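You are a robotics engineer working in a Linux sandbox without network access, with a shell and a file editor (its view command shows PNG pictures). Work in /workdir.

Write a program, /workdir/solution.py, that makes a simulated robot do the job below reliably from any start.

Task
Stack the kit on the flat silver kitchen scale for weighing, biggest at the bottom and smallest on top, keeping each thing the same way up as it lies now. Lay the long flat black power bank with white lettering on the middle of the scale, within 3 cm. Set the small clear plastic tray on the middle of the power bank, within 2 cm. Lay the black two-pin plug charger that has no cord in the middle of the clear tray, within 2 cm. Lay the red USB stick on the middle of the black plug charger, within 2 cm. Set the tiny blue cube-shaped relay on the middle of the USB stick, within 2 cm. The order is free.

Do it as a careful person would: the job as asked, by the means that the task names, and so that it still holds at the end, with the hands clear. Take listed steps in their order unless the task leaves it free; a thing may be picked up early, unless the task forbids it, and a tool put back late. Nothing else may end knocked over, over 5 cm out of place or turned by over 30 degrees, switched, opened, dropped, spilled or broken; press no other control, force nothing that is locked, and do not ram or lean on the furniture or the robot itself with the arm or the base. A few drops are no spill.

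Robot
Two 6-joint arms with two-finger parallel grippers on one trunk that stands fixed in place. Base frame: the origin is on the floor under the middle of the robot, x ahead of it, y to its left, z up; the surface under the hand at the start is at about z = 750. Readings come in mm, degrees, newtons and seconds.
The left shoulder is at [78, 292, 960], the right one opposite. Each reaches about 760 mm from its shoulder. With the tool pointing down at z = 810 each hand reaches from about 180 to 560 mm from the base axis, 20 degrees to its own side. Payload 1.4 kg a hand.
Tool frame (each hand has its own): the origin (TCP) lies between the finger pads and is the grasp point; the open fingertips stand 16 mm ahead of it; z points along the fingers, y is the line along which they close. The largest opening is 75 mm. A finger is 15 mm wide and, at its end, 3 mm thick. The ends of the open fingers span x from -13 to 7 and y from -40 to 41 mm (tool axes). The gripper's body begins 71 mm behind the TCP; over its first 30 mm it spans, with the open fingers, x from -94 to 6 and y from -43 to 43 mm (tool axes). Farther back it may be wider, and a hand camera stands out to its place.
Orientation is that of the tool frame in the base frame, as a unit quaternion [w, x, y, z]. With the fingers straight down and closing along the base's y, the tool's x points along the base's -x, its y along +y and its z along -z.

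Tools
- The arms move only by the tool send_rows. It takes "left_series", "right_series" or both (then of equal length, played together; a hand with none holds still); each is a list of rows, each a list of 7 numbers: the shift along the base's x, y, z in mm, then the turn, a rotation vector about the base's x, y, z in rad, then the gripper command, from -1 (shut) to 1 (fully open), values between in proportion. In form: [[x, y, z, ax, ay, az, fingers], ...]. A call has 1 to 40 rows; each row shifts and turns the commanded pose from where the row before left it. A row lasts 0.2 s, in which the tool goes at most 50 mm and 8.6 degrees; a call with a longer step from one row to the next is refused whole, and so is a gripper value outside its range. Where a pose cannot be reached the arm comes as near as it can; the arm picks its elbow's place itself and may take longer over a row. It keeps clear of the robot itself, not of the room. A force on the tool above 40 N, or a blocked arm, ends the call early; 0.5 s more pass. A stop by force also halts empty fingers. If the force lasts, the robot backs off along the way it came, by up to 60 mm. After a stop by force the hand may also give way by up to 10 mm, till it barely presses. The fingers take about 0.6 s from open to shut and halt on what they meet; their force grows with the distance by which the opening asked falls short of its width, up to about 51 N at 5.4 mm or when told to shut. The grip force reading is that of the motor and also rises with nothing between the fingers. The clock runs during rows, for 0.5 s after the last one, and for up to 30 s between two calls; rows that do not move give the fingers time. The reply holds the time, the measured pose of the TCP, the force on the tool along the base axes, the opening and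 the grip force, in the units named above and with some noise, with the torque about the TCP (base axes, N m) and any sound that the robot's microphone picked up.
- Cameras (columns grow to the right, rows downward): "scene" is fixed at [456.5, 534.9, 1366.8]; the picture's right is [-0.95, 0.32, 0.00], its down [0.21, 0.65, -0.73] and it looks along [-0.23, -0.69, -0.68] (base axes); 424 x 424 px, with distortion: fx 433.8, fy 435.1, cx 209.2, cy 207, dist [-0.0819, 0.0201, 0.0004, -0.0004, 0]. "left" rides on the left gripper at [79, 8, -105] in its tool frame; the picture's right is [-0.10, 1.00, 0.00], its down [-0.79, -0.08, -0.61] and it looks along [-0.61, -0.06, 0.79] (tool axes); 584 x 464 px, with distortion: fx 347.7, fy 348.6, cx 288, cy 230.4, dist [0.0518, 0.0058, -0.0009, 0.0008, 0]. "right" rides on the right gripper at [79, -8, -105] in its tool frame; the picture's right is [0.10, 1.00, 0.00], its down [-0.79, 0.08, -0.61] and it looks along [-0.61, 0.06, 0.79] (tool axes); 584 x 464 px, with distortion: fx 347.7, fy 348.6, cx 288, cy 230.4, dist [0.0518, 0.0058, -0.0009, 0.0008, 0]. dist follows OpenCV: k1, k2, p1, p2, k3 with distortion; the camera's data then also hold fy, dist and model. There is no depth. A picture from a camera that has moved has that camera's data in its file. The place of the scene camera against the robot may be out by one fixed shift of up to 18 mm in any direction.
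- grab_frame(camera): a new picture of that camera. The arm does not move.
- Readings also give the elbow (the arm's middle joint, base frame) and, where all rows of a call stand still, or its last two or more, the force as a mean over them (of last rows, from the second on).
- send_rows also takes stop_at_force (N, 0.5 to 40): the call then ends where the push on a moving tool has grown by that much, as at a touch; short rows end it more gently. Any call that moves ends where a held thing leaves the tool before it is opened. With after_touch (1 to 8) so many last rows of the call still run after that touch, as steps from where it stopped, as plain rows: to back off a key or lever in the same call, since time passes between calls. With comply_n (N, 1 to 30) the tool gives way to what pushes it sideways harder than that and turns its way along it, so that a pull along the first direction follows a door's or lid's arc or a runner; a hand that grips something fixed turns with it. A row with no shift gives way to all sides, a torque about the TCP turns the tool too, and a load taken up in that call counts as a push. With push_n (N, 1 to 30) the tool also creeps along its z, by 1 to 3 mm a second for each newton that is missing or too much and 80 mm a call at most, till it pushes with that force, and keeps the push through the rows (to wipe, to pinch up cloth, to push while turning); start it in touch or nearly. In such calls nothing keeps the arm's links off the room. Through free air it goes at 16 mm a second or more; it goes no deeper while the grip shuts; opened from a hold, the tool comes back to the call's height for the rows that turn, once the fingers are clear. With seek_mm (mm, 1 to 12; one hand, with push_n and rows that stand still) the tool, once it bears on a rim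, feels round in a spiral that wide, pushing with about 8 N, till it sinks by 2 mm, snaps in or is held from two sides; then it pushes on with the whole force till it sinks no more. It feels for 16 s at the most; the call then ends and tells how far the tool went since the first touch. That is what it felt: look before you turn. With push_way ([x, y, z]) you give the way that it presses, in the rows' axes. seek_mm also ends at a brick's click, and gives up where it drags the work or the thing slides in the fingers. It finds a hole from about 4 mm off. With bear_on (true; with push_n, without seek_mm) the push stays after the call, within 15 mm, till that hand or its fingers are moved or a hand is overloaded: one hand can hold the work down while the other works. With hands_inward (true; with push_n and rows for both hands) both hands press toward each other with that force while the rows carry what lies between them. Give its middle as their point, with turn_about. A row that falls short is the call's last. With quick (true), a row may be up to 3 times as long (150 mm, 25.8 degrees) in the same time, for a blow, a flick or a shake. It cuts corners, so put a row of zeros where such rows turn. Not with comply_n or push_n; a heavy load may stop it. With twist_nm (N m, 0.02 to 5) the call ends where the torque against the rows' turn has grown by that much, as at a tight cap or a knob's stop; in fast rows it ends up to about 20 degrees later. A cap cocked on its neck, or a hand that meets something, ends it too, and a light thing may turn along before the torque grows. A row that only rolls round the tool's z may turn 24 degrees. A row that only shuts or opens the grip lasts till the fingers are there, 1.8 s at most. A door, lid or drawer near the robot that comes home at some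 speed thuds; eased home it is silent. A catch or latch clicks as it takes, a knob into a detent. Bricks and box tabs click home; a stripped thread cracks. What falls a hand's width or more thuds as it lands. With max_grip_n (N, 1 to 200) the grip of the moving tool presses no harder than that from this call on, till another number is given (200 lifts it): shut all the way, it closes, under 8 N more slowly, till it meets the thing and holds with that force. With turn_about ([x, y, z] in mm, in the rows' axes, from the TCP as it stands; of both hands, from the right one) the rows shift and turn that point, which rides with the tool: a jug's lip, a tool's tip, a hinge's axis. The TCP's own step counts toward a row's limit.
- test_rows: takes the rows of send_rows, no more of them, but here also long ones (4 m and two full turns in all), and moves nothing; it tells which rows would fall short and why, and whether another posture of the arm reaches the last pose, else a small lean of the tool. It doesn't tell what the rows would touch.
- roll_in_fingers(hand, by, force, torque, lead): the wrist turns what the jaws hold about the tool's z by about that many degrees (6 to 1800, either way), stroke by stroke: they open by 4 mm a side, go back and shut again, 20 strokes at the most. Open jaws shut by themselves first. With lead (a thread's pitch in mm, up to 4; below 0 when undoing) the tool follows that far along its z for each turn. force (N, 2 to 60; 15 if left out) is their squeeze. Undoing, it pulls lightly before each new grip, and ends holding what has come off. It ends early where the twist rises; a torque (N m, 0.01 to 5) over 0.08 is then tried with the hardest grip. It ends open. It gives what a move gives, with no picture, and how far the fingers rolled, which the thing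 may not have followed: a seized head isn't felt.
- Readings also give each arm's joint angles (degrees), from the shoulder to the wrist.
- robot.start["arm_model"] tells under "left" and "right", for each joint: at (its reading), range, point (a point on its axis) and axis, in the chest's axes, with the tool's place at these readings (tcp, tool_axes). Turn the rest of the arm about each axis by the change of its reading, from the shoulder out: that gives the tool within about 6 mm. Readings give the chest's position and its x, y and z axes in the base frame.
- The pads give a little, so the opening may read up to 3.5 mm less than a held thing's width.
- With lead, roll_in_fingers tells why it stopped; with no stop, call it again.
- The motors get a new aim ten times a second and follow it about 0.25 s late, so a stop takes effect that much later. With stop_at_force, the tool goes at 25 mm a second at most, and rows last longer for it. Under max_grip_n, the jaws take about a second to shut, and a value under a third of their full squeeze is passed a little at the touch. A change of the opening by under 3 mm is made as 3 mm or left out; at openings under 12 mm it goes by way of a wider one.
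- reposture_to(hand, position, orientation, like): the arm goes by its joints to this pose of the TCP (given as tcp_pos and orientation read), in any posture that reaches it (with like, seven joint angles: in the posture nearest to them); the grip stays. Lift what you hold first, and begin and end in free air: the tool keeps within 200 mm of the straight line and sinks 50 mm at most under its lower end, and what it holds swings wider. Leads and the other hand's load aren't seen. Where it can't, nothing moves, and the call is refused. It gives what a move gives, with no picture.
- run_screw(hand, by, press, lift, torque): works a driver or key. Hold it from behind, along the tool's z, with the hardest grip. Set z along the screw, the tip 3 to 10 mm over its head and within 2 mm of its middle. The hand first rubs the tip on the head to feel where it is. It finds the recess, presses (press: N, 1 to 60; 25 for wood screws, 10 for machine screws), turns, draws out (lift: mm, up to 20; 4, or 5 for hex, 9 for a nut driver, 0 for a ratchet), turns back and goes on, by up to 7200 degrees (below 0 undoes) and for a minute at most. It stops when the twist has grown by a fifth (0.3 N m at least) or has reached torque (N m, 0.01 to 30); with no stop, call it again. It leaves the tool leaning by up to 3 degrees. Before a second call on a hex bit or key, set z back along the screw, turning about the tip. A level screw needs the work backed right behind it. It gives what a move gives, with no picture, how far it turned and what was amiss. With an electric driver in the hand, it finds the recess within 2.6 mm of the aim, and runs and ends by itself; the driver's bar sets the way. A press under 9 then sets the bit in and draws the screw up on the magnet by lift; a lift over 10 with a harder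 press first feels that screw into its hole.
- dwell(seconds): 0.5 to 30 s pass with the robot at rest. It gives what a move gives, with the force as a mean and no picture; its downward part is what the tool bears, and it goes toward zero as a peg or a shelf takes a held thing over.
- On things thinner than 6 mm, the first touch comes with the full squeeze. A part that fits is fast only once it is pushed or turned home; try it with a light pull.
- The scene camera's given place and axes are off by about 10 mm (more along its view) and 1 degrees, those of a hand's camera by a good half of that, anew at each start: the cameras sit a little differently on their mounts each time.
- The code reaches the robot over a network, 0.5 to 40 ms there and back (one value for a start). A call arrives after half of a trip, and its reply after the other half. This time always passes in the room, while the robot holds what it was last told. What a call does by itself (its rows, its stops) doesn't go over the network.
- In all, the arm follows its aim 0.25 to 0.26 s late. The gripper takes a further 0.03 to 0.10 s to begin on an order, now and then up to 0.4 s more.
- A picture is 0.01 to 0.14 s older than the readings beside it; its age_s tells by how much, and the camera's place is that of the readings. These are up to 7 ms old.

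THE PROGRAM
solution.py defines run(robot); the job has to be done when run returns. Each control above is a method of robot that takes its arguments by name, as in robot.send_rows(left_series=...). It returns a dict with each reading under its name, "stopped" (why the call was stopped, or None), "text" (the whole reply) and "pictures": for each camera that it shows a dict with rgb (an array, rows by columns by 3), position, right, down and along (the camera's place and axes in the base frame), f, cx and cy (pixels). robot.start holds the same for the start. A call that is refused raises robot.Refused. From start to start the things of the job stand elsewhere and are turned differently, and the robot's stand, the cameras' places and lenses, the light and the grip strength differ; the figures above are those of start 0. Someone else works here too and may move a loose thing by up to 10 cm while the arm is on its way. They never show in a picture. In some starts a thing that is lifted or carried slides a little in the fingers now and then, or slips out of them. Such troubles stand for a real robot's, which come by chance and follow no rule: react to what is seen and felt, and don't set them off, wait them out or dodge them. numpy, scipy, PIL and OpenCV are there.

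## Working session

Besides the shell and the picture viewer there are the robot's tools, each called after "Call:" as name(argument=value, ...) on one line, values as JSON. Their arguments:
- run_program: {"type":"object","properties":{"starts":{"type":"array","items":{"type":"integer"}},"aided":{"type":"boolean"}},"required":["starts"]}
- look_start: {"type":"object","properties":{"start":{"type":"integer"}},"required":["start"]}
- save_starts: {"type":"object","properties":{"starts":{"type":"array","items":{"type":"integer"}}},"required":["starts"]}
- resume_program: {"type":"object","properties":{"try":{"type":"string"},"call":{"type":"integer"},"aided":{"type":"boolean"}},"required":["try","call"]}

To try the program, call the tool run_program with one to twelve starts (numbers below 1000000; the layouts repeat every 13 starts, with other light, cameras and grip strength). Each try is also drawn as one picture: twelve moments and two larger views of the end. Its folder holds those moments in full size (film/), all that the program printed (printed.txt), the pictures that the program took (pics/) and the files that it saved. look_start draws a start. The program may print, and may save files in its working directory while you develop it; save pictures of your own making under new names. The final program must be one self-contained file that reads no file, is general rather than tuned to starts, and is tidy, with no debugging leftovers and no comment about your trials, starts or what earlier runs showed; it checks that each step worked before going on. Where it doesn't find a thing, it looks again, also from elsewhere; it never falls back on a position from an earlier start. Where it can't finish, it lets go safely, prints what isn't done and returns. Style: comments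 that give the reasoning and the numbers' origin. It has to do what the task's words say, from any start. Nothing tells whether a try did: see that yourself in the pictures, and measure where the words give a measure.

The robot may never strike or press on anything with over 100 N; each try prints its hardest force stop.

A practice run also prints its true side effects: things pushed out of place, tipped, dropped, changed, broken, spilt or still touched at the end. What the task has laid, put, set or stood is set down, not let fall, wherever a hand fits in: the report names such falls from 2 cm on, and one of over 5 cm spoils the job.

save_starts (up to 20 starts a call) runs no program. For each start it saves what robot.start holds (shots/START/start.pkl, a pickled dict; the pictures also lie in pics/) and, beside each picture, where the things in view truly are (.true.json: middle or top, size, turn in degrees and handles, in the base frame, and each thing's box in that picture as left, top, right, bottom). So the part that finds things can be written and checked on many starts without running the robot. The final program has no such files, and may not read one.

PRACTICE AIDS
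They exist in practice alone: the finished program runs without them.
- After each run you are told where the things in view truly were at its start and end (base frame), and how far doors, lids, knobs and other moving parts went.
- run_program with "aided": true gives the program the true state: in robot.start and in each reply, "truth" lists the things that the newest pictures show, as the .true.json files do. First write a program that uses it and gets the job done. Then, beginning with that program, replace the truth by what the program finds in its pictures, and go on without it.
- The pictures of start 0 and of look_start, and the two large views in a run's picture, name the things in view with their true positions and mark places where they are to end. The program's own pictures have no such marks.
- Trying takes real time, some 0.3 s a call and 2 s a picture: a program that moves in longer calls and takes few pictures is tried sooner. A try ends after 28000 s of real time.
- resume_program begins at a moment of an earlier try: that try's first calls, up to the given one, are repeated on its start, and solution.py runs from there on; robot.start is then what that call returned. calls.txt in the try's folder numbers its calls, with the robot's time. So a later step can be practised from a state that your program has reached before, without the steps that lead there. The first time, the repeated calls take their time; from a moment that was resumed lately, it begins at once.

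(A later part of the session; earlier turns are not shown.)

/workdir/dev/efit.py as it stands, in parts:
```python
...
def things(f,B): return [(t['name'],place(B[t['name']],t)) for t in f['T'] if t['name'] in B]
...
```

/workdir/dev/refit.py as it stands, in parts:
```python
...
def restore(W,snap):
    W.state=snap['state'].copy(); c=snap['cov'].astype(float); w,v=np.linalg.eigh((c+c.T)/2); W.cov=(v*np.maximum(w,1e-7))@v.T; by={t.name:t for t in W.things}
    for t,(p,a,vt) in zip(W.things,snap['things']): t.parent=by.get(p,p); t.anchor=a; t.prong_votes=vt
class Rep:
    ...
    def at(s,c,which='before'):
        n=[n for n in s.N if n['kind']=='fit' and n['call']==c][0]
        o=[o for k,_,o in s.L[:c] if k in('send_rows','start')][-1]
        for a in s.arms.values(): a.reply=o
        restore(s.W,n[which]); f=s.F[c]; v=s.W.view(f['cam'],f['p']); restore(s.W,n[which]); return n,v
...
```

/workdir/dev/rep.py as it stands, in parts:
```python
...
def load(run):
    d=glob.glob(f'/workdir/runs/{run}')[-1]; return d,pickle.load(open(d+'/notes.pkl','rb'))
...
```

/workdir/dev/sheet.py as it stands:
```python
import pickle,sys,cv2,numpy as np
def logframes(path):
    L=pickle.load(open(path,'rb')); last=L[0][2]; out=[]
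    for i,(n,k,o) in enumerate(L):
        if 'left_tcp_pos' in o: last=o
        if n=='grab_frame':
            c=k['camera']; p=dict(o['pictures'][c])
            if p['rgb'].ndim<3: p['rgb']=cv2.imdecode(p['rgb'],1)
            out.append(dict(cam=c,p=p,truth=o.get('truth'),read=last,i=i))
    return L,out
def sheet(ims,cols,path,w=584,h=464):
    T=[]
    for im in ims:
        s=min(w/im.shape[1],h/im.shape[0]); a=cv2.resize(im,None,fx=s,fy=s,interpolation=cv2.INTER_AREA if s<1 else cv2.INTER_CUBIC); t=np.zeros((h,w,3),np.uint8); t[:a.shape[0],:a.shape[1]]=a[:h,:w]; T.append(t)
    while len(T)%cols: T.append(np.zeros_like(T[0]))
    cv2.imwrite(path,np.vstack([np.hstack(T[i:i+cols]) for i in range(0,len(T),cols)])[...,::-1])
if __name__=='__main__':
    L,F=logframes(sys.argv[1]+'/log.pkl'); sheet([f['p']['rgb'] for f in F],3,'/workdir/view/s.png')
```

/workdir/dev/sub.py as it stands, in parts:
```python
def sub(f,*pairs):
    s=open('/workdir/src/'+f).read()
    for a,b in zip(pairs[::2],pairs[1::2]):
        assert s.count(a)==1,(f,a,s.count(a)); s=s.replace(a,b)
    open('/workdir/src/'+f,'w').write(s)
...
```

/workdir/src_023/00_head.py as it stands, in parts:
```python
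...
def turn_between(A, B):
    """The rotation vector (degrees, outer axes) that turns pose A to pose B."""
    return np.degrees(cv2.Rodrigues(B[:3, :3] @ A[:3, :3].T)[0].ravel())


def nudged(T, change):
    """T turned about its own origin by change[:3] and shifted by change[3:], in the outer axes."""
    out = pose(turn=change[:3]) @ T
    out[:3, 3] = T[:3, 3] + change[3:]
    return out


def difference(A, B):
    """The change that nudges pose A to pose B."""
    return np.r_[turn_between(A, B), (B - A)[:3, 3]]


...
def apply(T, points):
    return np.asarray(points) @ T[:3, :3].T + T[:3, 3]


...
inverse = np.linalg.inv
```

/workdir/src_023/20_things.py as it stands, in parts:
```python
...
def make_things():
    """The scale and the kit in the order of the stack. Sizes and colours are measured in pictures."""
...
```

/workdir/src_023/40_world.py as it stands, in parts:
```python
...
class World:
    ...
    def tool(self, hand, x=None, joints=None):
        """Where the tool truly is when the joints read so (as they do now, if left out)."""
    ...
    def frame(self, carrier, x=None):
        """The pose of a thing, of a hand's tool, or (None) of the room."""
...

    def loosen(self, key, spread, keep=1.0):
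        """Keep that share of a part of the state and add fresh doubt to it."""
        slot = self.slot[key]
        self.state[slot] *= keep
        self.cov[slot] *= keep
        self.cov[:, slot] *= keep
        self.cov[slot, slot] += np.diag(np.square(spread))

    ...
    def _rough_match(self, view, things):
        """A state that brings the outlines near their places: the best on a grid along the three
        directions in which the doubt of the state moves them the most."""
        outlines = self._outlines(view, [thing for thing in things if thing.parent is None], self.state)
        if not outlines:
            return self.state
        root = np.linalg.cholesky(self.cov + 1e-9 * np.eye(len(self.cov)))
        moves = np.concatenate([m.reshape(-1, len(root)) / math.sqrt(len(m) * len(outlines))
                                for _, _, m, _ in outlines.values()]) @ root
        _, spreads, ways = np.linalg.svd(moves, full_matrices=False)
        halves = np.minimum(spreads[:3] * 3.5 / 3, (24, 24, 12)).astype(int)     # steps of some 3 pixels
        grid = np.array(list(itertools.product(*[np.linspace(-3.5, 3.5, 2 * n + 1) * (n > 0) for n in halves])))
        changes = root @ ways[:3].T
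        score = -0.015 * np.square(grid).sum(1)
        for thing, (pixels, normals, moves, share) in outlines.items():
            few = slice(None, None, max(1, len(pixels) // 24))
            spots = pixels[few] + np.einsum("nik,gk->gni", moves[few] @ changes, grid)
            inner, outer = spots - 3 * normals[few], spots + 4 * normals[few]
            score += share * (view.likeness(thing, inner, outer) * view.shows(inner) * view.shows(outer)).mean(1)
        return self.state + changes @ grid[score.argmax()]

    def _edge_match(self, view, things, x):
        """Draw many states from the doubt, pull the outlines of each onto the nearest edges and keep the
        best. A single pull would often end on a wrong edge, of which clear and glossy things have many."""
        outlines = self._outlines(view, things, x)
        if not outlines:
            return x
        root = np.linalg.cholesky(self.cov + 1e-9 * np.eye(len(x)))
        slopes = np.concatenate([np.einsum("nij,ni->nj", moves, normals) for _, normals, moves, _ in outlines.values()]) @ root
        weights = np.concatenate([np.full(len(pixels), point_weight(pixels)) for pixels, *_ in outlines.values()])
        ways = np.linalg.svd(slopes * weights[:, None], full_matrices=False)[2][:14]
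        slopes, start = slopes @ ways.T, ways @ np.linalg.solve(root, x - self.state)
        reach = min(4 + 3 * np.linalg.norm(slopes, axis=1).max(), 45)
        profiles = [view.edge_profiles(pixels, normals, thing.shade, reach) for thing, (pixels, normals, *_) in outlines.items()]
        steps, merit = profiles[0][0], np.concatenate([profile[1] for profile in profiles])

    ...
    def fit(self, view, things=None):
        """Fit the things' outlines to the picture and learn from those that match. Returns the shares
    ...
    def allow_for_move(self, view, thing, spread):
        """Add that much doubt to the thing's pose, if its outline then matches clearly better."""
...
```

```bash
cd /workdir && export OMP_NUM_THREADS=1 && cat > dev/rows.py <<'E'
import pickle,numpy as np,sys,glob
np.set_printoptions(suppress=True,precision=1,linewidth=220)
L=pickle.load(open('/workdir/runs/%s/log.pkl'%sys.argv[1],'rb')); names=sys.argv[4].split(',') if len(sys.argv)>4 else []
for i in range(int(sys.argv[2]),int(sys.argv[3])):
    n,k,o=L[i]
    if n=='send_rows':
        h='left' if 'left_series' in k else 'right'
        r=np.array(k[h+'_series']); print(i,h[0],len(r),r[:,:3].sum(0),np.degrees(r[:,3:6].sum(0)),o[h+'_tcp_pos'],o[h+'_force'],o[h+'_grip_width'],(o['stopped'] or '')[:30])
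    else:
        print(i,n,[{a:b for a,b in t.items() if a in('name','middle_mm','middle','centre','turn','turn_deg','position','yaw')} or t for t in o.get('truth',[]) if any(x in t['name'] for x in names)])
E
python dev/rows.py 023_start119 268 312 relay; python -c "
import pickle
L=pickle.load(open('runs/023_start119/log.pkl','rb')); print(L[276][2]['truth'][0])"
```

```text
268 grab_frame [{'name': 'relay', 'centre': [427.0, 424.0, 758.0], 'yaw': -88.0}]
269 r 16 [-238.8 -252.8  124.9] [-7.1 -9.9 40.3] [211.6, -408.1, 1034.8] [0.2, 0.8, -2.2] 75.0 
270 l 18 [ 174.4   21.7 -189.4] [ 46.7   8.5 -75.4] [391.7, 383.9, 846.9] [-0.2, 0.2, 1.5] 74.6 
271 grab_frame [{'name': 'relay', 'centre': [427.0, 424.0, 758.0], 'yaw': -88.0}]
272 l 3 [0. 0. 0.] [0. 0. 0.] [391.6, 384.2, 846.9] [-1.8, 0.8, 1.6] 28.0 
273 l 10 [ 27.2  26.6 -52.2] [-0.2 -0.7 -0.2] [414.8, 410.0, 794.6] [-2.2, -0.7, 2.4] 28.0 
274 grab_frame [{'name': 'relay', 'centre': [427.0, 424.0, 758.0], 'yaw': -88.0}]
275 l 6 [  7.1  10.4 -18. ] [ 0.1 -0.   0.1] [422.3, 419.2, 777.3] [-3.5, -2.3, 4.0] 28.0 
276 grab_frame [{'name': 'relay', 'centre': [427.0, 424.0, 758.0], 'yaw': -88.0}]
277 l 3 [ 0.5  1.2 -1.9] [-0.2 -0.   0.3] [423.5, 419.8, 777.2] [-3.6, -2.7, 5.5] 28.0 
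278 l 3 [-0.2  0.9 -1. ] [0.  0.1 0.2] [423.6, 419.9, 777.1] [-4.4, -3.6, 7.3] 28.0 
279 l 3 [-0.6  0.6 -1.1] [-0.   0.1  0.1] [423.8, 420.1, 777.0] [-3.1, -3.3, 6.6] 28.0 
280 l 3 [-0.9  0.5 -1.2] [-0.   0.2  0.1] [424.1, 420.3, 776.9] [-4.8, -4.6, 7.8] 28.1 
281 l 3 [-1.2  0.5 -1.3] [-0.   0.2  0.1] [424.2, 420.5, 776.9] [-3.3, -4.1, 7.2] 28.0 
282 l 3 [-0.8  0.2 -1.1] [-0.1  0.1  0.1] [424.4, 420.8, 776.8] [-4.1, -5.2, 7.1] 28.0 
283 l 3 [-0.7  0.  -0.4] [0.  0.1 0. ] [424.2, 420.9, 776.7] [-5.1, -4.9, 10.6] 28.0 
284 l 3 [0.3 0.1 0.1] [-0.  -0.1  0. ] [424.6, 421.3, 776.8] [-4.1, -4.4, 8.7] 28.0 
285 l 3 [0. 0. 0.] [0. 0. 0.] [425.7, 421.4, 777.4] [-1.1, 0.2, -1.5] 25.1 stopped in row 1 (left hand): 
286 l 3 [0. 0. 0.] [0. 0. 0.] [427.1, 421.8, 778.1] [-0.2, -0.4, 0.2] 28.1 
287 l 13 [-31.9 -36.   73.7] [-0.3 -0.1  0.6] [394.8, 385.1, 848.6] [2.9, -0.3, -1.2] 28.1 
288 l 3 [0. 0. 0.] [0. 0. 0.] [393.3, 385.7, 847.7] [1.7, 0.4, -1.6] 75.0 
289 l 4 [-1.2 -1.4 -1.3] [-0.2  0.  -0.8] [391.3, 384.9, 846.3] [2.7, 0.4, -0.6] 75.0 
290 grab_frame [{'name': 'relay', 'centre': [430.0, 425.0, 758.0], 'yaw': -85.0}]
291 l 3 [0. 0. 0.] [0. 0. 0.] [391.0, 384.6, 846.8] [1.6, 0.3, -0.7] 27.2 
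292 l 11 [ 25.   27.9 -58. ] [0.  0.5 0.2] [414.3, 412.3, 793.1] [-2.8, -1.2, 1.4] 27.2 
293 l 3 [ 0.7 -1.6  7. ] [ 0.1 -0.9  0.1] [416.3, 410.6, 794.6] [1.5, 0.5, -1.3] 27.2 
294 grab_frame [{'name': 'relay', 'centre': [430.0, 425.0, 758.0], 'yaw': -85.0}]
295 l 6 [  6.9   9.8 -24.1] [ 0.   0.6 -0.1] [421.6, 420.1, 777.2] [-2.3, -0.9, 2.8] 27.2 
296 l 3 [ 1.1 -1.6  1.2] [-0.1 -0.3 -0. ] [423.1, 419.6, 777.6] [-2.7, -0.4, 2.1] 27.2 
297 grab_frame [{'name': 'relay', 'centre': [430.0, 425.0, 758.0], 'yaw': -85.0}]
298 l 3 [-0.3  2.6 -3.5] [-0.2  0.3  0.3] [422.8, 420.4, 776.8] [-5.0, -3.0, 8.6] 27.2 
299 l 3 [ 0.3  0.2 -1. ] [-0.  0.  0.] [422.9, 420.6, 776.8] [-5.8, -3.2, 7.5] 27.2 
300 l 3 [ 0.3  0.1 -1. ] [-0.1  0.   0. ] [423.2, 420.6, 776.8] [-5.1, -1.9, 7.0] 27.2 
301 l 3 [ 0.2  0.2 -0.9] [-0.  0.  0.] [423.5, 420.8, 776.7] [-6.1, -2.7, 7.7] 27.2 
302 l 3 [-0.9  0.  -1.5] [-0.   0.2  0.1] [423.6, 420.7, 776.4] [-5.9, -2.9, 9.1] 27.2 
303 l 3 [-0.5  0.3 -1. ] [-0.1  0.   0.1] [423.5, 420.8, 776.4] [-5.6, -4.1, 9.6] 27.2 
304 l 3 [-0.3  0.  -0.7] [-0.1  0.3 -0. ] [423.8, 420.9, 776.3] [-4.9, -3.6, 9.3] 27.2 
305 l 3 [-2.3  0.  -1.6] [-0.2  0.6  0.2] [423.7, 420.8, 776.2] [-4.5, -3.9, 9.6] 27.2 
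306 l 3 [0. 0. 0.] [0. 0. 0.] [426.6, 423.5, 776.0] [-2.5, -1.5, 6.0] 18.4 
307 l 12 [-35.5 -59.2   7.1] [-0.3 -1.2 -0.5] [394.0, 367.9, 777.1] [2.1, 0.5, 0.2] 15.1 
308 l 3 [0. 0. 0.] [0. 0. 0.] [394.1, 367.1, 776.5] [1.9, 0.2, -0.5] 26.0 
309 l 14 [-27.3 -37.2  78.1] [ 0.  -1.5  0.4] [356.4, 326.5, 844.8] [1.3, 0.7, -1.9] 26.2 
310 l 3 [0. 0. 0.] [0. 0. 0.] [356.5, 326.1, 845.9] [-0.3, 0.2, -2.6] 75.0 
311 grab_frame [{'name': 'relay', 'centre': [398.0, 378.0, 758.0], 'yaw': -94.0}]
{'name': 'power bank', 'centre': [448.0, -158.0, 776.0], 'size': [68.0, 140.0, 16.0], 'yaw': -131.0, 'tilt': 0, 'foot_top_z': [768.0, 784.0]}
```

```bash
cd /workdir && export OMP_NUM_THREADS=1 && python dev/rows.py 023_start127 95 130 xx; python dev/rep.py p 023_start127 "[95,100,102,112,122,170]" "cols=3,w=500"
```

```text
95 grab_frame []
96 l 3 [ 1.  -1.5 -1.3] [-0.2 -0.1 -0. ] [455.5, 101.4, 773.8] [-4.5, 2.9, 1.7] 64.0 
97 l 3 [ 1.6 -0.4  5.4] [-0.2 -0.5  0.1] [456.6, 101.3, 775.2] [-1.8, -0.5, -1.3] 64.0 
98 l 3 [0. 0. 0.] [0. 0. 0.] [456.8, 101.2, 775.3] [0.1, -0.9, -0.1] 49.6 
99 l 6 [ 2.  -0.3 27.7] [-0.3 -0.5 -0. ] [457.3, 102.0, 794.8] [0.5, -0.1, -2.2] 49.4 
100 grab_frame []
101 l 34 [ -70.6 -110.3    1.5] [ -5.4   3.8 131. ] [390.6, -7.3, 798.8] [5.3, -2.9, -1.1] 49.4 
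102 grab_frame []
103 l 5 [ -3.    1.1 -25.3] [0.9 0.8 0.3] [391.7, -9.5, 790.6] [-0.2, 1.6, 3.6] 49.4 
104 l 3 [ 0.1  0.7 -1.7] [ 0.3  0.2 -0.2] [391.7, -9.5, 790.5] [-3.0, 3.5, 3.3] 49.4 
105 l 3 [-0.7  0.1 -2.5] [ 0.1  0.2 -0. ] [391.7, -9.6, 790.2] [1.1, -0.3, 3.9] 49.4 
106 l 3 [-0.7  0.2 -2.4] [ 0.1  0.1 -0. ] [391.4, -9.5, 789.5] [-3.2, 3.7, 4.2] 49.4 
107 l 3 [-0.4  0.1 -2. ] [0.1 0.1 0. ] [391.4, -9.7, 789.4] [-1.7, 1.8, 4.6] 49.4 
108 l 3 [-0.6  0.5 -2.2] [0.1 0.2 0. ] [391.4, -9.8, 789.3] [2.2, -1.3, 7.4] 49.4 
109 l 3 [-0.3  0.  -0.9] [ 0.  0. -0.] [391.4, -9.8, 789.3] [3.6, -1.9, 7.8] 49.4 
110 l 3 [-0.4  0.1 -0.3] [ 0.  0. -0.] [391.4, -9.8, 789.2] [5.0, -2.0, 8.1] 49.4 
111 l 3 [-0.4  0.1 -0.2] [ 0.  0. -0.] [391.2, -9.8, 789.2] [-2.1, 2.6, 5.6] 49.4 
112 grab_frame []
113 l 5 [-0.9  0.3 -6.3] [-0.3 -0.2  0.1] [391.3, -10.2, 788.6] [5.4, -2.2, 10.3] 49.4 
114 l 3 [-0.5  1.1  0.9] [ 0.6  0.4 -0.1] [391.1, -10.0, 788.3] [-3.3, 3.6, 8.0] 49.4 
115 l 3 [ 0.2 -0.3  0.2] [-0.1 -0.1  0. ] [391.1, -10.2, 788.4] [3.4, -2.0, 9.3] 49.4 
116 l 3 [ 0.5 -0.2  0.3] [-0.1 -0.2  0. ] [391.0, -10.2, 788.4] [-1.6, 2.6, 7.9] 49.4 
117 l 3 [-0.1  0.1  0. ] [ 0. -0.  0.] [391.0, -10.3, 788.5] [0.2, 0.2, 8.7] 49.4 
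118 l 3 [-0.2  0.4 -0.3] [0.1 0.  0. ] [391.1, -10.2, 788.4] [2.5, 0.6, 9.8] 49.4 
119 l 3 [ 0.1 -0.4  0.2] [-0.1 -0.1  0. ] [391.1, -10.2, 788.4] [1.9, -1.3, 9.3] 49.4 
120 l 3 [-0.2  0.2 -0.2] [0. 0. 0.] [391.0, -10.3, 788.4] [2.4, -1.7, 8.6] 49.4 
121 l 3 [0.2 0.1 0. ] [ 0. -0.  0.] [391.0, -10.3, 788.4] [2.7, -1.0, 9.0] 49.4 
122 grab_frame []
123 l 3 [ 0.3 -0.2 -2.7] [ 0.1 -0.   0. ] [390.9, -10.4, 788.2] [3.3, -1.7, 9.2] 49.4 
124 l 3 [0.1 0.2 0. ] [ 0. -0.  0.] [390.8, -10.5, 788.3] [2.6, -1.3, 9.3] 49.4 
125 l 3 [0.2 0.1 0. ] [ 0. -0.  0.] [390.8, -10.5, 788.2] [-0.9, 1.9, 9.6] 49.4 
126 l 3 [ 0.1  0.2 -0.1] [ 0. -0.  0.] [390.8, -10.6, 788.2] [3.1, 0.3, 9.0] 49.4 
127 l 4 [-0.8  1.4  5.3] [-0.2  0.1 -0.1] [390.8, -10.4, 788.6] [5.0, -1.7, 7.7] 49.4 
128 l 3 [ 0.7 -0.7  1.2] [ 0.  -0.1  0. ] [390.9, -10.3, 788.6] [1.2, -0.7, 6.7] 49.4 
129 l 3 [-0.1  0.   0. ] [0. 0. 0.] [390.8, -10.4, 788.5] [1.1, 0.0, 8.3] 49.4 
```

View /workdir/view/s.png

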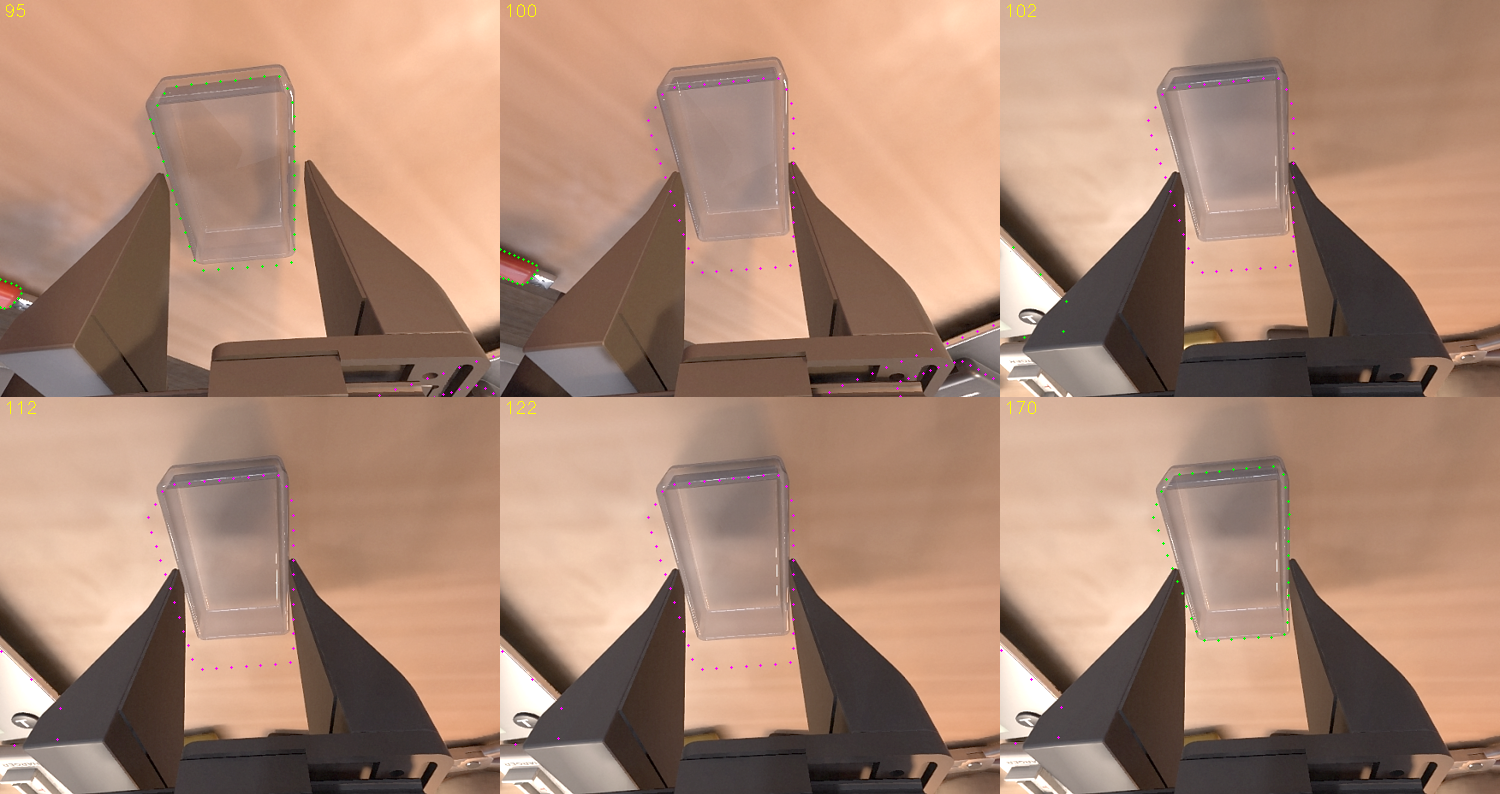

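```bash
cd /workdir && export OMP_NUM_THREADS=1 && cat > dev/inhand.py <<'E'
exec(open('/workdir/dev/h.py').read())
import sys
names=[t.name for t in make_things()]; H={t.name:t.size[2] for t in make_things()}
tot=0; errs=[]
for d in sorted(glob.glob('/workdir/runs/'+sys.argv[1])):
    try: N=pickle.load(open(d+'/notes.pkl','rb'))
    except Exception: continue
    out=[]
    for n in N:
        if n['kind']!='fit': continue
        for name,(parent,anchor,_) in zip(names,n['after']['things']):
            if parent==n['cam'] and n['truth'].get(name) and n['truth'][name]['call']==n['call'] and name in n['after']['frames']:
                t=n['truth'][name]; P=n['after']['frames'][name]; tot+=1
                ez=apply(P,(0,0,H[name]/2))[2]-t['centre'][2]; m=n['report'].get(name,(0,0))
                errs.append((ez,m[1]))
                if abs(ez)>4 or m[1]<.5: out.append('%d:%s ez%.0f m%.2f t%d'%(n['call'],name[:2],ez,m[1],t['tilt']))
    if out: print(d.split('/')[-1],' | '.join(out[:8]))
e=np.array(errs); print(tot,np.percentile(e[:,0],[1,10,50,90,99]),np.percentile(e[:,1],[1,5,10,50]))
E
python dev/inhand.py "0[12][0369]_*"
```

```text
010_start2 180:pl ez1 m0.00 t0 | 544:pl ez1 m0.00 t1 | 1064:pl ez1 m0.00 t1
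010_start4 139:pl ez2 m0.00 t1 | 230:pl ez2 m0.00 t0 | 241:pl ez2 m0.00 t5 | 307:pl ez0 m0.00 t1 | 310:pl ez-0 m0.00 t0 | 433:pl ez1 m0.00 t1 | 492:pl ez0 m0.00 t0 | 527:pl ez1 m0.00 t1
010_start6 211:pl ez1 m0.00 t0 | 281:US ez-0 m0.00 t2
016_start41 83:po ez5 m0.93 t2
016_start43 133:pl ez11 m0.77 t0 | 144:pl ez11 m0.81 t5 | 154:pl ez1 m0.00 t8
016_start54 305:re ez-4 m1.00 t89 | 309:re ez-4 m0.99 t90 | 339:re ez-5 m0.99 t90
019_start74 148:cl ez-2 m0.00 t0
019_start95 337:re ez5 m0.98 t0
020_start110 302:US ez6 m0.91 t3
020_start114 126:cl ez4 m0.79 t2 | 128:cl ez4 m0.74 t2
020_start115 194:pl ez1 m0.00 t0
020_start119 214:pl ez1 m0.00 t0
020_start122 174:pl ez1 m0.00 t1
023_start119 202:pl ez1 m0.00 t1
023_start124 164:pl ez2 m0.00 t0
023_start127 100:cl ez18 m0.40 t0 | 102:cl ez17 m0.43 t1 | 112:cl ez13 m0.41 t0 | 122:cl ez12 m0.39 t0 | 136:cl ez12 m0.38 t0 | 146:cl ez12 m0.38 t0 | 160:cl ez12 m0.38 t0
023_start128 170:pl ez1 m0.00 t1
023_start66 168:pl ez0 m0.00 t0
023_start72 189:pl ez1 m0.00 t1
1795 [-2.1  -0.53  0.59  1.47  2.9 ] [0.   0.72 0.77 0.94]
```

```bash
cd /workdir && cat dev/refit.py; cat dev/h.py; sed -n 138,160p src/40_world.py
```

```text
exec(open('/workdir/dev/rep.py').read().split("if __name__")[0])
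def restore(W,snap):
    W.state=snap['state'].copy(); c=snap['cov'].astype(float); w,v=np.linalg.eigh((c+c.T)/2); W.cov=(v*np.maximum(w,1e-7))@v.T; by={t.name:t for t in W.things}
    for t,(p,a,vt) in zip(W.things,snap['things']): t.parent=by.get(p,p); t.anchor=a; t.prong_votes=vt
class Rep:
    def __init__(s,run):
        s.d,s.N=load(run); s.L,F=logframes(s.d+'/log.pkl'); s.F={f['i']:f for f in F}; s.arms,s.W=setup(s.L[0][2])
    def at(s,c,which='before'):
        n=[n for n in s.N if n['kind']=='fit' and n['call']==c][0]
        o=[o for k,_,o in s.L[:c] if k in('send_rows','start')][-1]
        for a in s.arms.values(): a.reply=o
        restore(s.W,n[which]); f=s.F[c]; v=s.W.view(f['cam'],f['p']); restore(s.W,n[which]); return n,v
    def calls(s): return sorted({n['call'] for n in s.N if n['kind']=='fit'})
def overlay(W,v,rep,crop=None,w=584,label=''):
    rgb=v.picture['rgb']; im=(255*np.clip(rgb/np.percentile(rgb,99),0,1)**.7).astype(np.uint8); x0,y0,x1,y1=crop or (0,0,*rgb.shape[1::-1]); s=w/(x1-x0)
    im=cv2.resize(im[y0:y1,x0:x1],None,fx=s,fy=s,interpolation=cv2.INTER_CUBIC)
    for t,(px,*_) in W._outlines(v,W.known,W.state).items():
        for u in px[::max(1,len(px)//40)]: cv2.circle(im,(int((u[0]+.5-x0)*s),int((u[1]+.5-y0)*s)),1,(0,255,0) if rep.get(t,(0,0))[1]>=.5 else (255,0,255),-1)
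    cv2.putText(im,label,(4,16),0,.55,(255,255,0),1); return im
if __name__=='__main__':
    a=sys.argv[1:]; ims=[]; show=eval(a[1]) if len(a)>1 else []; kw=eval('dict(%s)'%(a[2] if len(a)>2 else '')); cols=kw.pop('cols',3)
    for run in a[0].split(','):
        R=Rep(run); line=run+' '
        for c in show or R.calls():
            n,v=R.at(c); t=time.time(); rep=R.W.fit(v)
            line+='[%d '%c+' '.join('%s%d>%d'%(t.name[:2],100*n['report'].get(t.name,(0,0))[1],100*m) for t,(s,m) in rep.items() if s>.3)+'] '
            if show: ims.append(overlay(R.W,v,rep,label=str(c),**kw))
        print(line,'g%.2f t%.1f'%(v.grain,time.time()-t))
    if ims: sheet(ims,cols,'/workdir/view/s.png',ims[0].shape[1],max(i.shape[0] for i in ims))
import sys,glob,json,pickle,time,os; sys.path.insert(0,'/workdir/dev')
from sheet import *
exec(''.join(open(f).read() for f in sorted(glob.glob('/workdir/src/[0-9]*.py'))))
np.set_printoptions(precision=2,suppress=True,linewidth=200)
TN={'kitchen scale':('kitchen scale',90),'power bank':('power bank',90),'clear tray':('small clear tray',0),'plug charger':('plug charger',0),'USB stick':('usb stick',0),'relay':('relay',0)}
def truth_of(s): 
    T={}
    for c in('scene','left','right'):
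        for t in json.load(open(f'/workdir/shots/{s}/pics/000_{c}.true.json'))['things']: T[t['name']]=t
    return T
def tpose(T,thing):
    n,a=TN[thing.name]; t=T[n]; return level_pose(t['centre'][0],t['centre'][1],t['foot_top_z'][0],t['yaw']+a)@pose((-thing.prong_length/2,0,0))
class Fake:
    def __init__(s,st): s.start=st
def setup(st):
    arms={h:Arm(Fake(st),h) for h in HANDS}; return arms,World(st,arms)
def draw(W,view,scale=1,gamma=.6):
    im=(255*(view.picture['rgb']/255.)**gamma).astype(np.uint8); im=cv2.resize(im,None,fx=scale,fy=scale,interpolation=cv2.INTER_CUBIC)
    for t,(px,n,m,sh) in W._outlines(view,W.known,W.state).items():
        for u in px: cv2.circle(im,(int((u[0]+.5)*scale),int((u[1]+.5)*scale)),0 if scale<1.5 else 1,(0,255,0),-1)
    cs,_=cv2.findContours(cv2.resize(view.open,None,fx=scale,fy=scale,interpolation=cv2.INTER_NEAREST),cv2.RETR_LIST,cv2.CHAIN_APPROX_SIMPLE); cv2.drawContours(im,cs,-1,(90,90,255),1)
    return im
SURV=(15,17,19,20,21,22,23,24,25,26,29,31)
    # -- pictures

    def view(self, camera, picture):
        """Make a picture that was just taken ready for use."""
        view = View(camera, picture, self.arms[camera].joints if camera in HANDS else None)
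        if camera in HANDS:
            # The unexplained error is a new one after some 30 degrees of travel in the joints.
            keep = math.exp(-np.abs(view.joints - self.last_looked[camera]).sum() / 30) * 0.97
            self.loosen((camera, "rest"), np.array(ARM_ERRORS["rest"][1]) * math.sqrt(1 - keep ** 2), keep)
            self.last_looked[camera] = view.joints
            if not self.knows_mount(camera):
                self.fit_fingers(view)
            view.mask_gripper(inverse(self.mount(camera, self.state)), self.arms[camera].width)
        else:
            # The arms are some 90 mm thick, and a hand with its camera is 200 mm wide.
            for hand in HANDS:
                *links, tool = (inverse(self.camera(view)) @ T for T in link_poses(hand, self.arms[hand].joints))
                view.mask_balls(np.linspace([T[:3, 3] for T in links[:4]], [T[:3, 3] for T in links[1:5]], 8).reshape(-1, 3), 45)
                view.mask_balls(apply(tool, [(-55, 0, -75), (-45, 0, -150), (10, 0, -70), (80, 0, -110), (0, 0, -25)]), 50)
        strip = np.mgrid[390:570:6, -560:400:6, DESK:DESK + 1].reshape(3, -1).T
        view.learn_wood(apply(inverse(self.camera(view)), strip))
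        return view
```

```bash
cd /workdir && export OMP_NUM_THREADS=1 && cat > dev/slidetest.py <<'E'
exec(open('/workdir/dev/refit.py').read().split("if __name__")[0])
def slide_of(axis):
    slide = np.array([0, 0, 0.7, 0, 0, 4]); slide[[axis, 1 - axis, 3 + axis, 4 - axis]] = 5, 1.5, 0.2, 3; return slide
def A(W,v,t,slide):
    W.loosen(t,slide/12); W.allow_for_move(v,t,slide)
def B(W,v,t,slide):
    W.loosen(t,slide/12); W.allow_for_move(v,t,slide) or W.allow_for_move(v,t,2.5*slide)
def C(W,v,t,slide):
    W.loosen(t,slide/12); W.allow_for_move(v,t,slide*(1.5,1,1,1,1,1) *np.r_[1,1,1,1.5,1.5,2.5])
def D(W,v,t,slide):
    W.loosen(t,slide/12); W.allow_for_move(v,t,2*slide)
if __name__=='__main__':
  res=collections.defaultdict(list); V=sys.argv[2]
  for run in sys.argv[1].split(','):
    R=Rep(run); done=set(); names=[t.name for t in R.W.things]; cnt=collections.Counter()
    for n in R.N:
        if n['kind']!='fit' or any(n['after']['sides']): continue
        for i,(parent,anchor,_) in enumerate(n['after']['things']):
            name=names[i]
            if parent!=n['cam'] or n['report'].get(name,(0,0))[1]<.55: continue
            cnt[name]+=1
            if cnt[name]!=2: continue
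            _,v=R.at(n['call'],'after'); W=R.W; t=W.things[i]; P=W.frame(t); axis=int(np.argmax(np.abs((inverse(P)@W.tool(parent))[:2,1]))); slide=slide_of(axis)
            for lab,dz,dx,rot in (('none',0,0,0),('z6',6,0,0),('z12',12,0,0),('z17',17,0,0),('x8',0,8,0),('z6r12',6,-4,12)):
                if dz>t.size[2]-t.tip_height+2: continue
                for name2 in V:
                    restore(W,n['after']); d=np.zeros(6); d[5]=dz; d[4-axis]=dx; d[axis]=rot; t.anchor=t.anchor@nudged(np.eye(4),d)
                    eval(name2)(W,v,t,slide); W.fit(v); e=difference(inverse(W.frame(t))@W.tool(parent),inverse(P)@n['after']['tools'][parent]); Q=W.frame(t)
                    res[name[:2],lab,name2].append(max(np.linalg.norm((Q-P)[:3,3]),np.linalg.norm(turn_between(P,Q))/2))
  for k in sorted({k[:2] for k in res}):
    print(k,' '.join('%s: bad %d/%d med %.1f |'%(m,sum(np.array(res[k+(m,)])>4),len(res[k+(m,)]),np.median(res[k+(m,)])) for m in V))
E
(timeout 560 python dev/slidetest.py 023_start123,023_start124,023_start126,023_start128,023_start129 ABCD > /tmp/s1.txt 2>&1 &  timeout 560 python dev/slidetest.py 023_start130,023_start66,023_start72,023_start75,023_start119 ABCD > /tmp/s2.txt 2>&1; wait); paste -d'\n' /tmp/s1.txt /tmp/s2.txt
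```

```text
Traceback (most recent call last):
Traceback (most recent call last):
  File "/workdir/dev/slidetest.py", line 1, in <module>
  File "/workdir/dev/slidetest.py", line 1, in <module>
    exec(open('/workdir/dev/refit.py').read().split("if __name__")[0])
  File "<string>", line 1
  File "<string>", line 1
    exec(open('/workdir/dev/rep.py').read().split("
SyntaxError: unterminated string literal (detected at line 1)
SyntaxError: unterminated string literal (detected at line 1)
```

```bash
cd /workdir && export OMP_NUM_THREADS=1 && sed -i '1s/.*/exec(open("\/workdir\/dev\/refit.py").read().rsplit("if __name__",1)[0])/' dev/slidetest.py
(timeout 560 python dev/slidetest.py 023_start123,023_start124,023_start126,023_start128,023_start129 ABCD > /tmp/s1.txt 2>&1 &  timeout 560 python dev/slidetest.py 023_start130,023_start66,023_start72,023_start75,023_start119 ABCD > /tmp/s2.txt 2>&1; wait); paste -d'\n' /tmp/s1.txt /tmp/s2.txt
```

```text
(no output)
```

```bash
cd /workdir && export OMP_NUM_THREADS=1 
(python dev/slidetest.py 023_start123,023_start124,023_start126,023_start128 ABCD > /tmp/s1.txt 2>&1 &  python dev/slidetest.py 023_start130,023_start66,023_start72,023_start75 ABCD > /tmp/s2.txt 2>&1; wait); paste -d'\n' /tmp/s1.txt /tmp/s2.txt
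```

```text
Still running in the background as job /tmp/bash_jobs.1000/609f6bb01579 (pid 9068).
```

```bash
cat /tmp/bash_jobs.1000/609f6bb01579/stdout | sed 's/bad //g; s/med //g'
```

```text
('US', 'none') A: 0/4 0.2 | B: 0/4 0.2 | C: 0/4 0.2 | D: 0/4 0.2 |
('US', 'none') A: 0/4 0.2 | B: 0/4 0.2 | C: 0/4 0.2 | D: 0/4 0.2 |
('US', 'x8') A: 3/4 7.5 | B: 3/4 7.5 | C: 3/4 10.1 | D: 2/4 4.0 |
('US', 'x8') A: 2/4 4.7 | B: 2/4 4.7 | C: 2/4 7.3 | D: 2/4 7.2 |
('US', 'z6') A: 1/4 0.4 | B: 1/4 0.4 | C: 1/4 0.5 | D: 1/4 0.5 |
('US', 'z6') A: 0/4 0.5 | B: 0/4 0.5 | C: 0/4 0.7 | D: 1/4 0.8 |
('US', 'z6r12') A: 2/4 3.4 | B: 2/4 3.4 | C: 2/4 2.6 | D: 1/4 0.9 |
('US', 'z6r12') A: 2/4 4.6 | B: 2/4 4.6 | C: 2/4 4.6 | D: 2/4 4.2 |
('cl', 'none') A: 0/4 0.1 | B: 0/4 0.1 | C: 0/4 0.1 | D: 0/4 0.1 |
('cl', 'none') A: 0/4 0.1 | B: 0/4 0.1 | C: 0/4 0.1 | D: 0/4 0.1 |
('cl', 'x8') A: 3/4 6.6 | B: 3/4 6.6 | C: 3/4 6.6 | D: 3/4 6.6 |
('cl', 'x8') A: 2/4 2.6 | B: 2/4 2.6 | C: 2/4 2.6 | D: 2/4 2.6 |
('cl', 'z12') A: 1/4 3.2 | B: 1/4 3.2 | C: 1/4 1.5 | D: 1/4 0.8 |
('cl', 'z12') A: 0/4 0.3 | B: 0/4 0.3 | C: 1/4 2.5 | D: 1/4 2.4 |
('cl', 'z17') A: 4/4 16.9 | B: 2/4 3.3 | C: 1/4 1.3 | D: 3/4 8.1 |
('cl', 'z17') A: 3/4 17.0 | B: 3/4 17.0 | C: 3/4 10.6 | D: 3/4 17.0 |
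('cl', 'z6') A: 0/4 0.4 | B: 0/4 0.4 | C: 0/4 0.5 | D: 0/4 0.5 |
('cl', 'z6') A: 0/4 0.1 | B: 0/4 0.1 | C: 0/4 0.2 | D: 0/4 0.3 |
('cl', 'z6r12') A: 1/4 2.1 | B: 1/4 2.1 | C: 1/4 1.9 | D: 1/4 2.0 |
('cl', 'z6r12') A: 1/4 0.9 | B: 0/4 0.8 | C: 1/4 1.2 | D: 0/4 0.6 |
('pl', 'none') A: 0/4 0.2 | B: 0/4 0.2 | C: 0/4 0.2 | D: 0/4 0.2 |
('pl', 'none') A: 0/4 0.2 | B: 0/4 0.2 | C: 0/4 0.2 | D: 0/4 0.2 |
('pl', 'x8') A: 0/4 1.2 | B: 0/4 1.2 | C: 0/4 0.7 | D: 1/4 1.3 |
('pl', 'x8') A: 0/4 1.3 | B: 0/4 1.3 | C: 0/4 0.8 | D: 0/4 1.4 |
('pl', 'z6') A: 0/4 0.7 | B: 0/4 0.7 | C: 0/4 0.5 | D: 0/4 0.5 |
('pl', 'z6') A: 0/4 0.8 | B: 0/4 0.8 | C: 0/4 0.8 | D: 0/4 0.9 |
('pl', 'z6r12') A: 0/4 1.9 | B: 0/4 1.9 | C: 0/4 1.5 | D: 0/4 1.5 |
('pl', 'z6r12') A: 0/4 2.4 | B: 0/4 2.4 | C: 0/4 1.9 | D: 0/4 1.6 |
('po', 'none') A: 0/4 0.1 | B: 0/4 0.1 | C: 0/4 0.1 | D: 0/4 0.1 |
('po', 'none') A: 0/4 0.2 | B: 0/4 0.2 | C: 0/4 0.2 | D: 0/4 0.2 |
('po', 'x8') A: 3/4 5.5 | B: 3/4 5.5 | C: 2/4 3.3 | D: 2/4 3.3 |
('po', 'x8') A: 3/4 7.5 | B: 2/4 5.3 | C: 3/4 7.5 | D: 3/4 7.5 |
('po', 'z12') A: 0/4 0.3 | B: 0/4 0.3 | C: 0/4 0.3 | D: 0/4 0.3 |
('po', 'z12') A: 0/4 0.2 | B: 0/4 0.2 | C: 0/4 0.2 | D: 0/4 0.2 |
('po', 'z6') A: 0/4 0.1 | B: 0/4 0.1 | C: 0/4 0.1 | D: 0/4 0.1 |
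('po', 'z6') A: 0/4 0.2 | B: 0/4 0.2 | C: 0/4 0.2 | D: 0/4 0.2 |
('po', 'z6r12') A: 1/4 1.2 | B: 1/4 1.2 | C: 1/4 1.3 | D: 1/4 1.3 |
('po', 'z6r12') A: 0/4 0.3 | B: 0/4 0.3 | C: 0/4 0.3 | D: 0/4 0.4 |
('re', 'none') A: 0/4 0.2 | B: 0/4 0.2 | C: 0/4 0.2 | D: 0/4 0.2 |
('re', 'none') A: 0/4 0.1 | B: 0/4 0.1 | C: 0/4 0.1 | D: 0/4 0.1 |
('re', 'x8') A: 0/4 1.5 | B: 0/4 1.5 | C: 0/4 0.8 | D: 0/4 0.5 |
('re', 'x8') A: 0/4 0.6 | B: 0/4 0.6 | C: 0/4 0.5 | D: 0/4 0.7 |
('re', 'z12') A: 0/4 0.6 | B: 0/4 0.6 | C: 0/4 0.5 | D: 0/4 1.0 |
('re', 'z12') A: 0/4 0.9 | B: 0/4 0.9 | C: 0/4 0.1 | D: 0/4 0.7 |
('re', 'z6') A: 0/4 0.5 | B: 0/4 0.5 | C: 0/4 0.5 | D: 0/4 1.0 |
('re', 'z6') A: 0/4 0.4 | B: 0/4 0.4 | C: 0/4 0.1 | D: 0/4 0.4 |
('re', 'z6r12') A: 3/4 6.1 | B: 3/4 6.1 | C: 3/4 5.2 | D: 3/4 5.4 |
('re', 'z6r12') A: 4/4 6.6 | B: 3/4 5.0 | C: 4/4 5.8 | D: 4/4 5.6 |
```

```bash
cd /workdir && python - <<'E'
exec(open('/workdir/dev/sub.py').read())
sub('70_job.py','''        slide = np.array([0, 0, 0.7, 0, 0, 4])
        slide[[self.grip.axis, 1 - self.grip.axis, 3 + self.grip.axis, 4 - self.grip.axis]] = 5, 1.5, 0.2, 3
        self.world.loosen(thing, slide / 12)
''','''        # It slides downward most of all, by up to the depth of the grip, and not at all across the pads.
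        axis, slide = self.grip.axis, np.array([0, 0, 0.7, 0, 0, 9])
        slide[[axis, 1 - axis, 3 + axis, 4 - axis]] = 6, 1.5, 0.3, 4.5
        self.world.loosen(thing, slide / 18)
''')
s=open('src/40_world.py').read()
s=s.replace("np.linalg.cholesky(self.cov + 1e-9 * np.eye(len(self.cov)))","self.doubts()").replace("np.linalg.cholesky(self.cov + 1e-9 * np.eye(len(x)))","self.doubts()")
s=s.replace('''    def loosen(self, key''','''    def doubts(self):
        """The independent ways in which the state may be wrong, as columns of one standard deviation."""
        variances, ways = np.linalg.eigh(self.cov)
        return ways * np.sqrt(np.maximum(variances, 1e-9))

    def loosen(self, key''')
open('src/40_world.py','w').write(s)
E
awk 'length>120{print FILENAME":"FNR": "length}' src/*.py | wc -l; awk 'length>120{print FILENAME":"FNR":"$0}' src/*.py; which pyflakes flake8 pycodestyle ruff; python -m pyflakes --version
```

```text
20
src/40_world.py:160:                view.mask_balls(np.linspace([T[:3, 3] for T in links[:4]], [T[:3, 3] for T in links[1:5]], 8).reshape(-1, 3), 45)
src/40_world.py:161:                view.mask_balls(apply(tool, [(-55, 0, -75), (-45, 0, -150), (10, 0, -70), (80, 0, -110), (0, 0, -25)]), 50)
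src/40_world.py:255:        slopes = np.concatenate([np.einsum("nij,ni->nj", moves, normals) for _, normals, moves, _ in outlines.values()]) @ root
src/40_world.py:260:        profiles = [view.edge_profiles(pixels, normals, thing.shade, reach) for thing, (pixels, normals, *_) in outlines.items()]
src/45_find.py:56:        scores = ends * (0.5 if thing.clear else view.likeness(thing, inner, None, 1.7) * view.likeness(thing, core, None, 1.7))
src/45_find.py:139:            lines[axis] += cv2.GaussianBlur(np.tanh(dark / 0.1) * np.roll(wood, 12, axis) * np.roll(wood, -12, axis), (0, 0), 2)
src/60_plan.py:35:            cost = (tilt - 2) ** 2 / 25 + 2.5 * abs(lean) + 1.2 * abs(off) + 3 * (thing.size[axis] > min(thing.size[:2]))
src/60_plan.py:48:    return Grip(T, axis, thing.size[axis] + 14, 0, True, 0), edge @ pose(turn=(0, TILTS[-1] - TILTS[0], 0)) @ inverse(edge)
src/60_plan.py:102:        found = [self.world.bounds(thing) for thing in self.world.known if thing not in but and thing.parent not in HANDS]
src/60_plan.py:170:        return np.concatenate([self.clutter, *[DESK_SPOTS[outside_by(DESK_SPOTS, *box) <= 0] for box in self.boxes([thing])]])
src/60_plan.py:199:                    move = onward and self.best_move(first, thing, takes[first], [place, place @ pose(turn=(0, 0, 180))],
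src/60_plan.py:228:                        cost += min(onward) + np.mean([self.effort(hand, T @ grip.pose, grip.opening, boxes) for T in path])
src/60_plan.py:241:        places = [place @ pose(turn=(0, 0, yaw)) for place in itertools.islice(self.free_places(thing), 40) for yaw in (0, 180)]
src/60_plan.py:251:        return cheapest(self.best_move(hand, thing, self.takes(hand, thing, source, start), handy, None) for hand in HANDS)
src/60_plan.py:293:                    T = shifted(hand_turn(outward + yaw, tilt), apply(level_pose(*spot, DESK + height, outward + yaw), (-ahead, 0, 0)))
src/60_plan.py:294:                    if within_range(self.world.joints_to_read(hand, T), 0) and math.hypot(*T[:2, 3]) > 260 and self.has_room(hand, T):
src/60_plan.py:302:        load = [apply(inverse(world.tool(hand)) @ world.frame(thing), thing.body[::5]) for thing in world.known if thing.parent == hand]
src/60_plan.py:329:            if lifts[-1] < 25 and not (load and max(lifts) > 110) and all(within_range(world.joints_to_read(hand, T), 3) for T in poses):
src/70_job.py:6:TOUR = {"left": [(340, 190, 1005, -15, 0), (380, 190, 1005, -70, 10), (370, 130, 1005, 55, 10), (305, 360, 1005, 15, 0)],
src/70_job.py:112:        supports = [None] + [other for other in self.world.known if aloft and self.things[0] in (other, *rests_on(other))]which: no pyflakes in (/usr/local/sbin:/usr/local/bin:/usr/sbin:/usr/bin:/sbin:/bin)
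which: no flake8 in (/usr/local/sbin:/usr/local/bin:/usr/sbin:/usr/bin:/sbin:/bin)
which: no pycodestyle in (/usr/local/sbin:/usr/local/bin:/usr/sbin:/usr/bin:/sbin:/bin)
which: no ruff in (/usr/local/sbin:/usr/local/bin:/usr/sbin:/usr/bin:/sbin:/bin)
python3.13: No module named pyflakes
```

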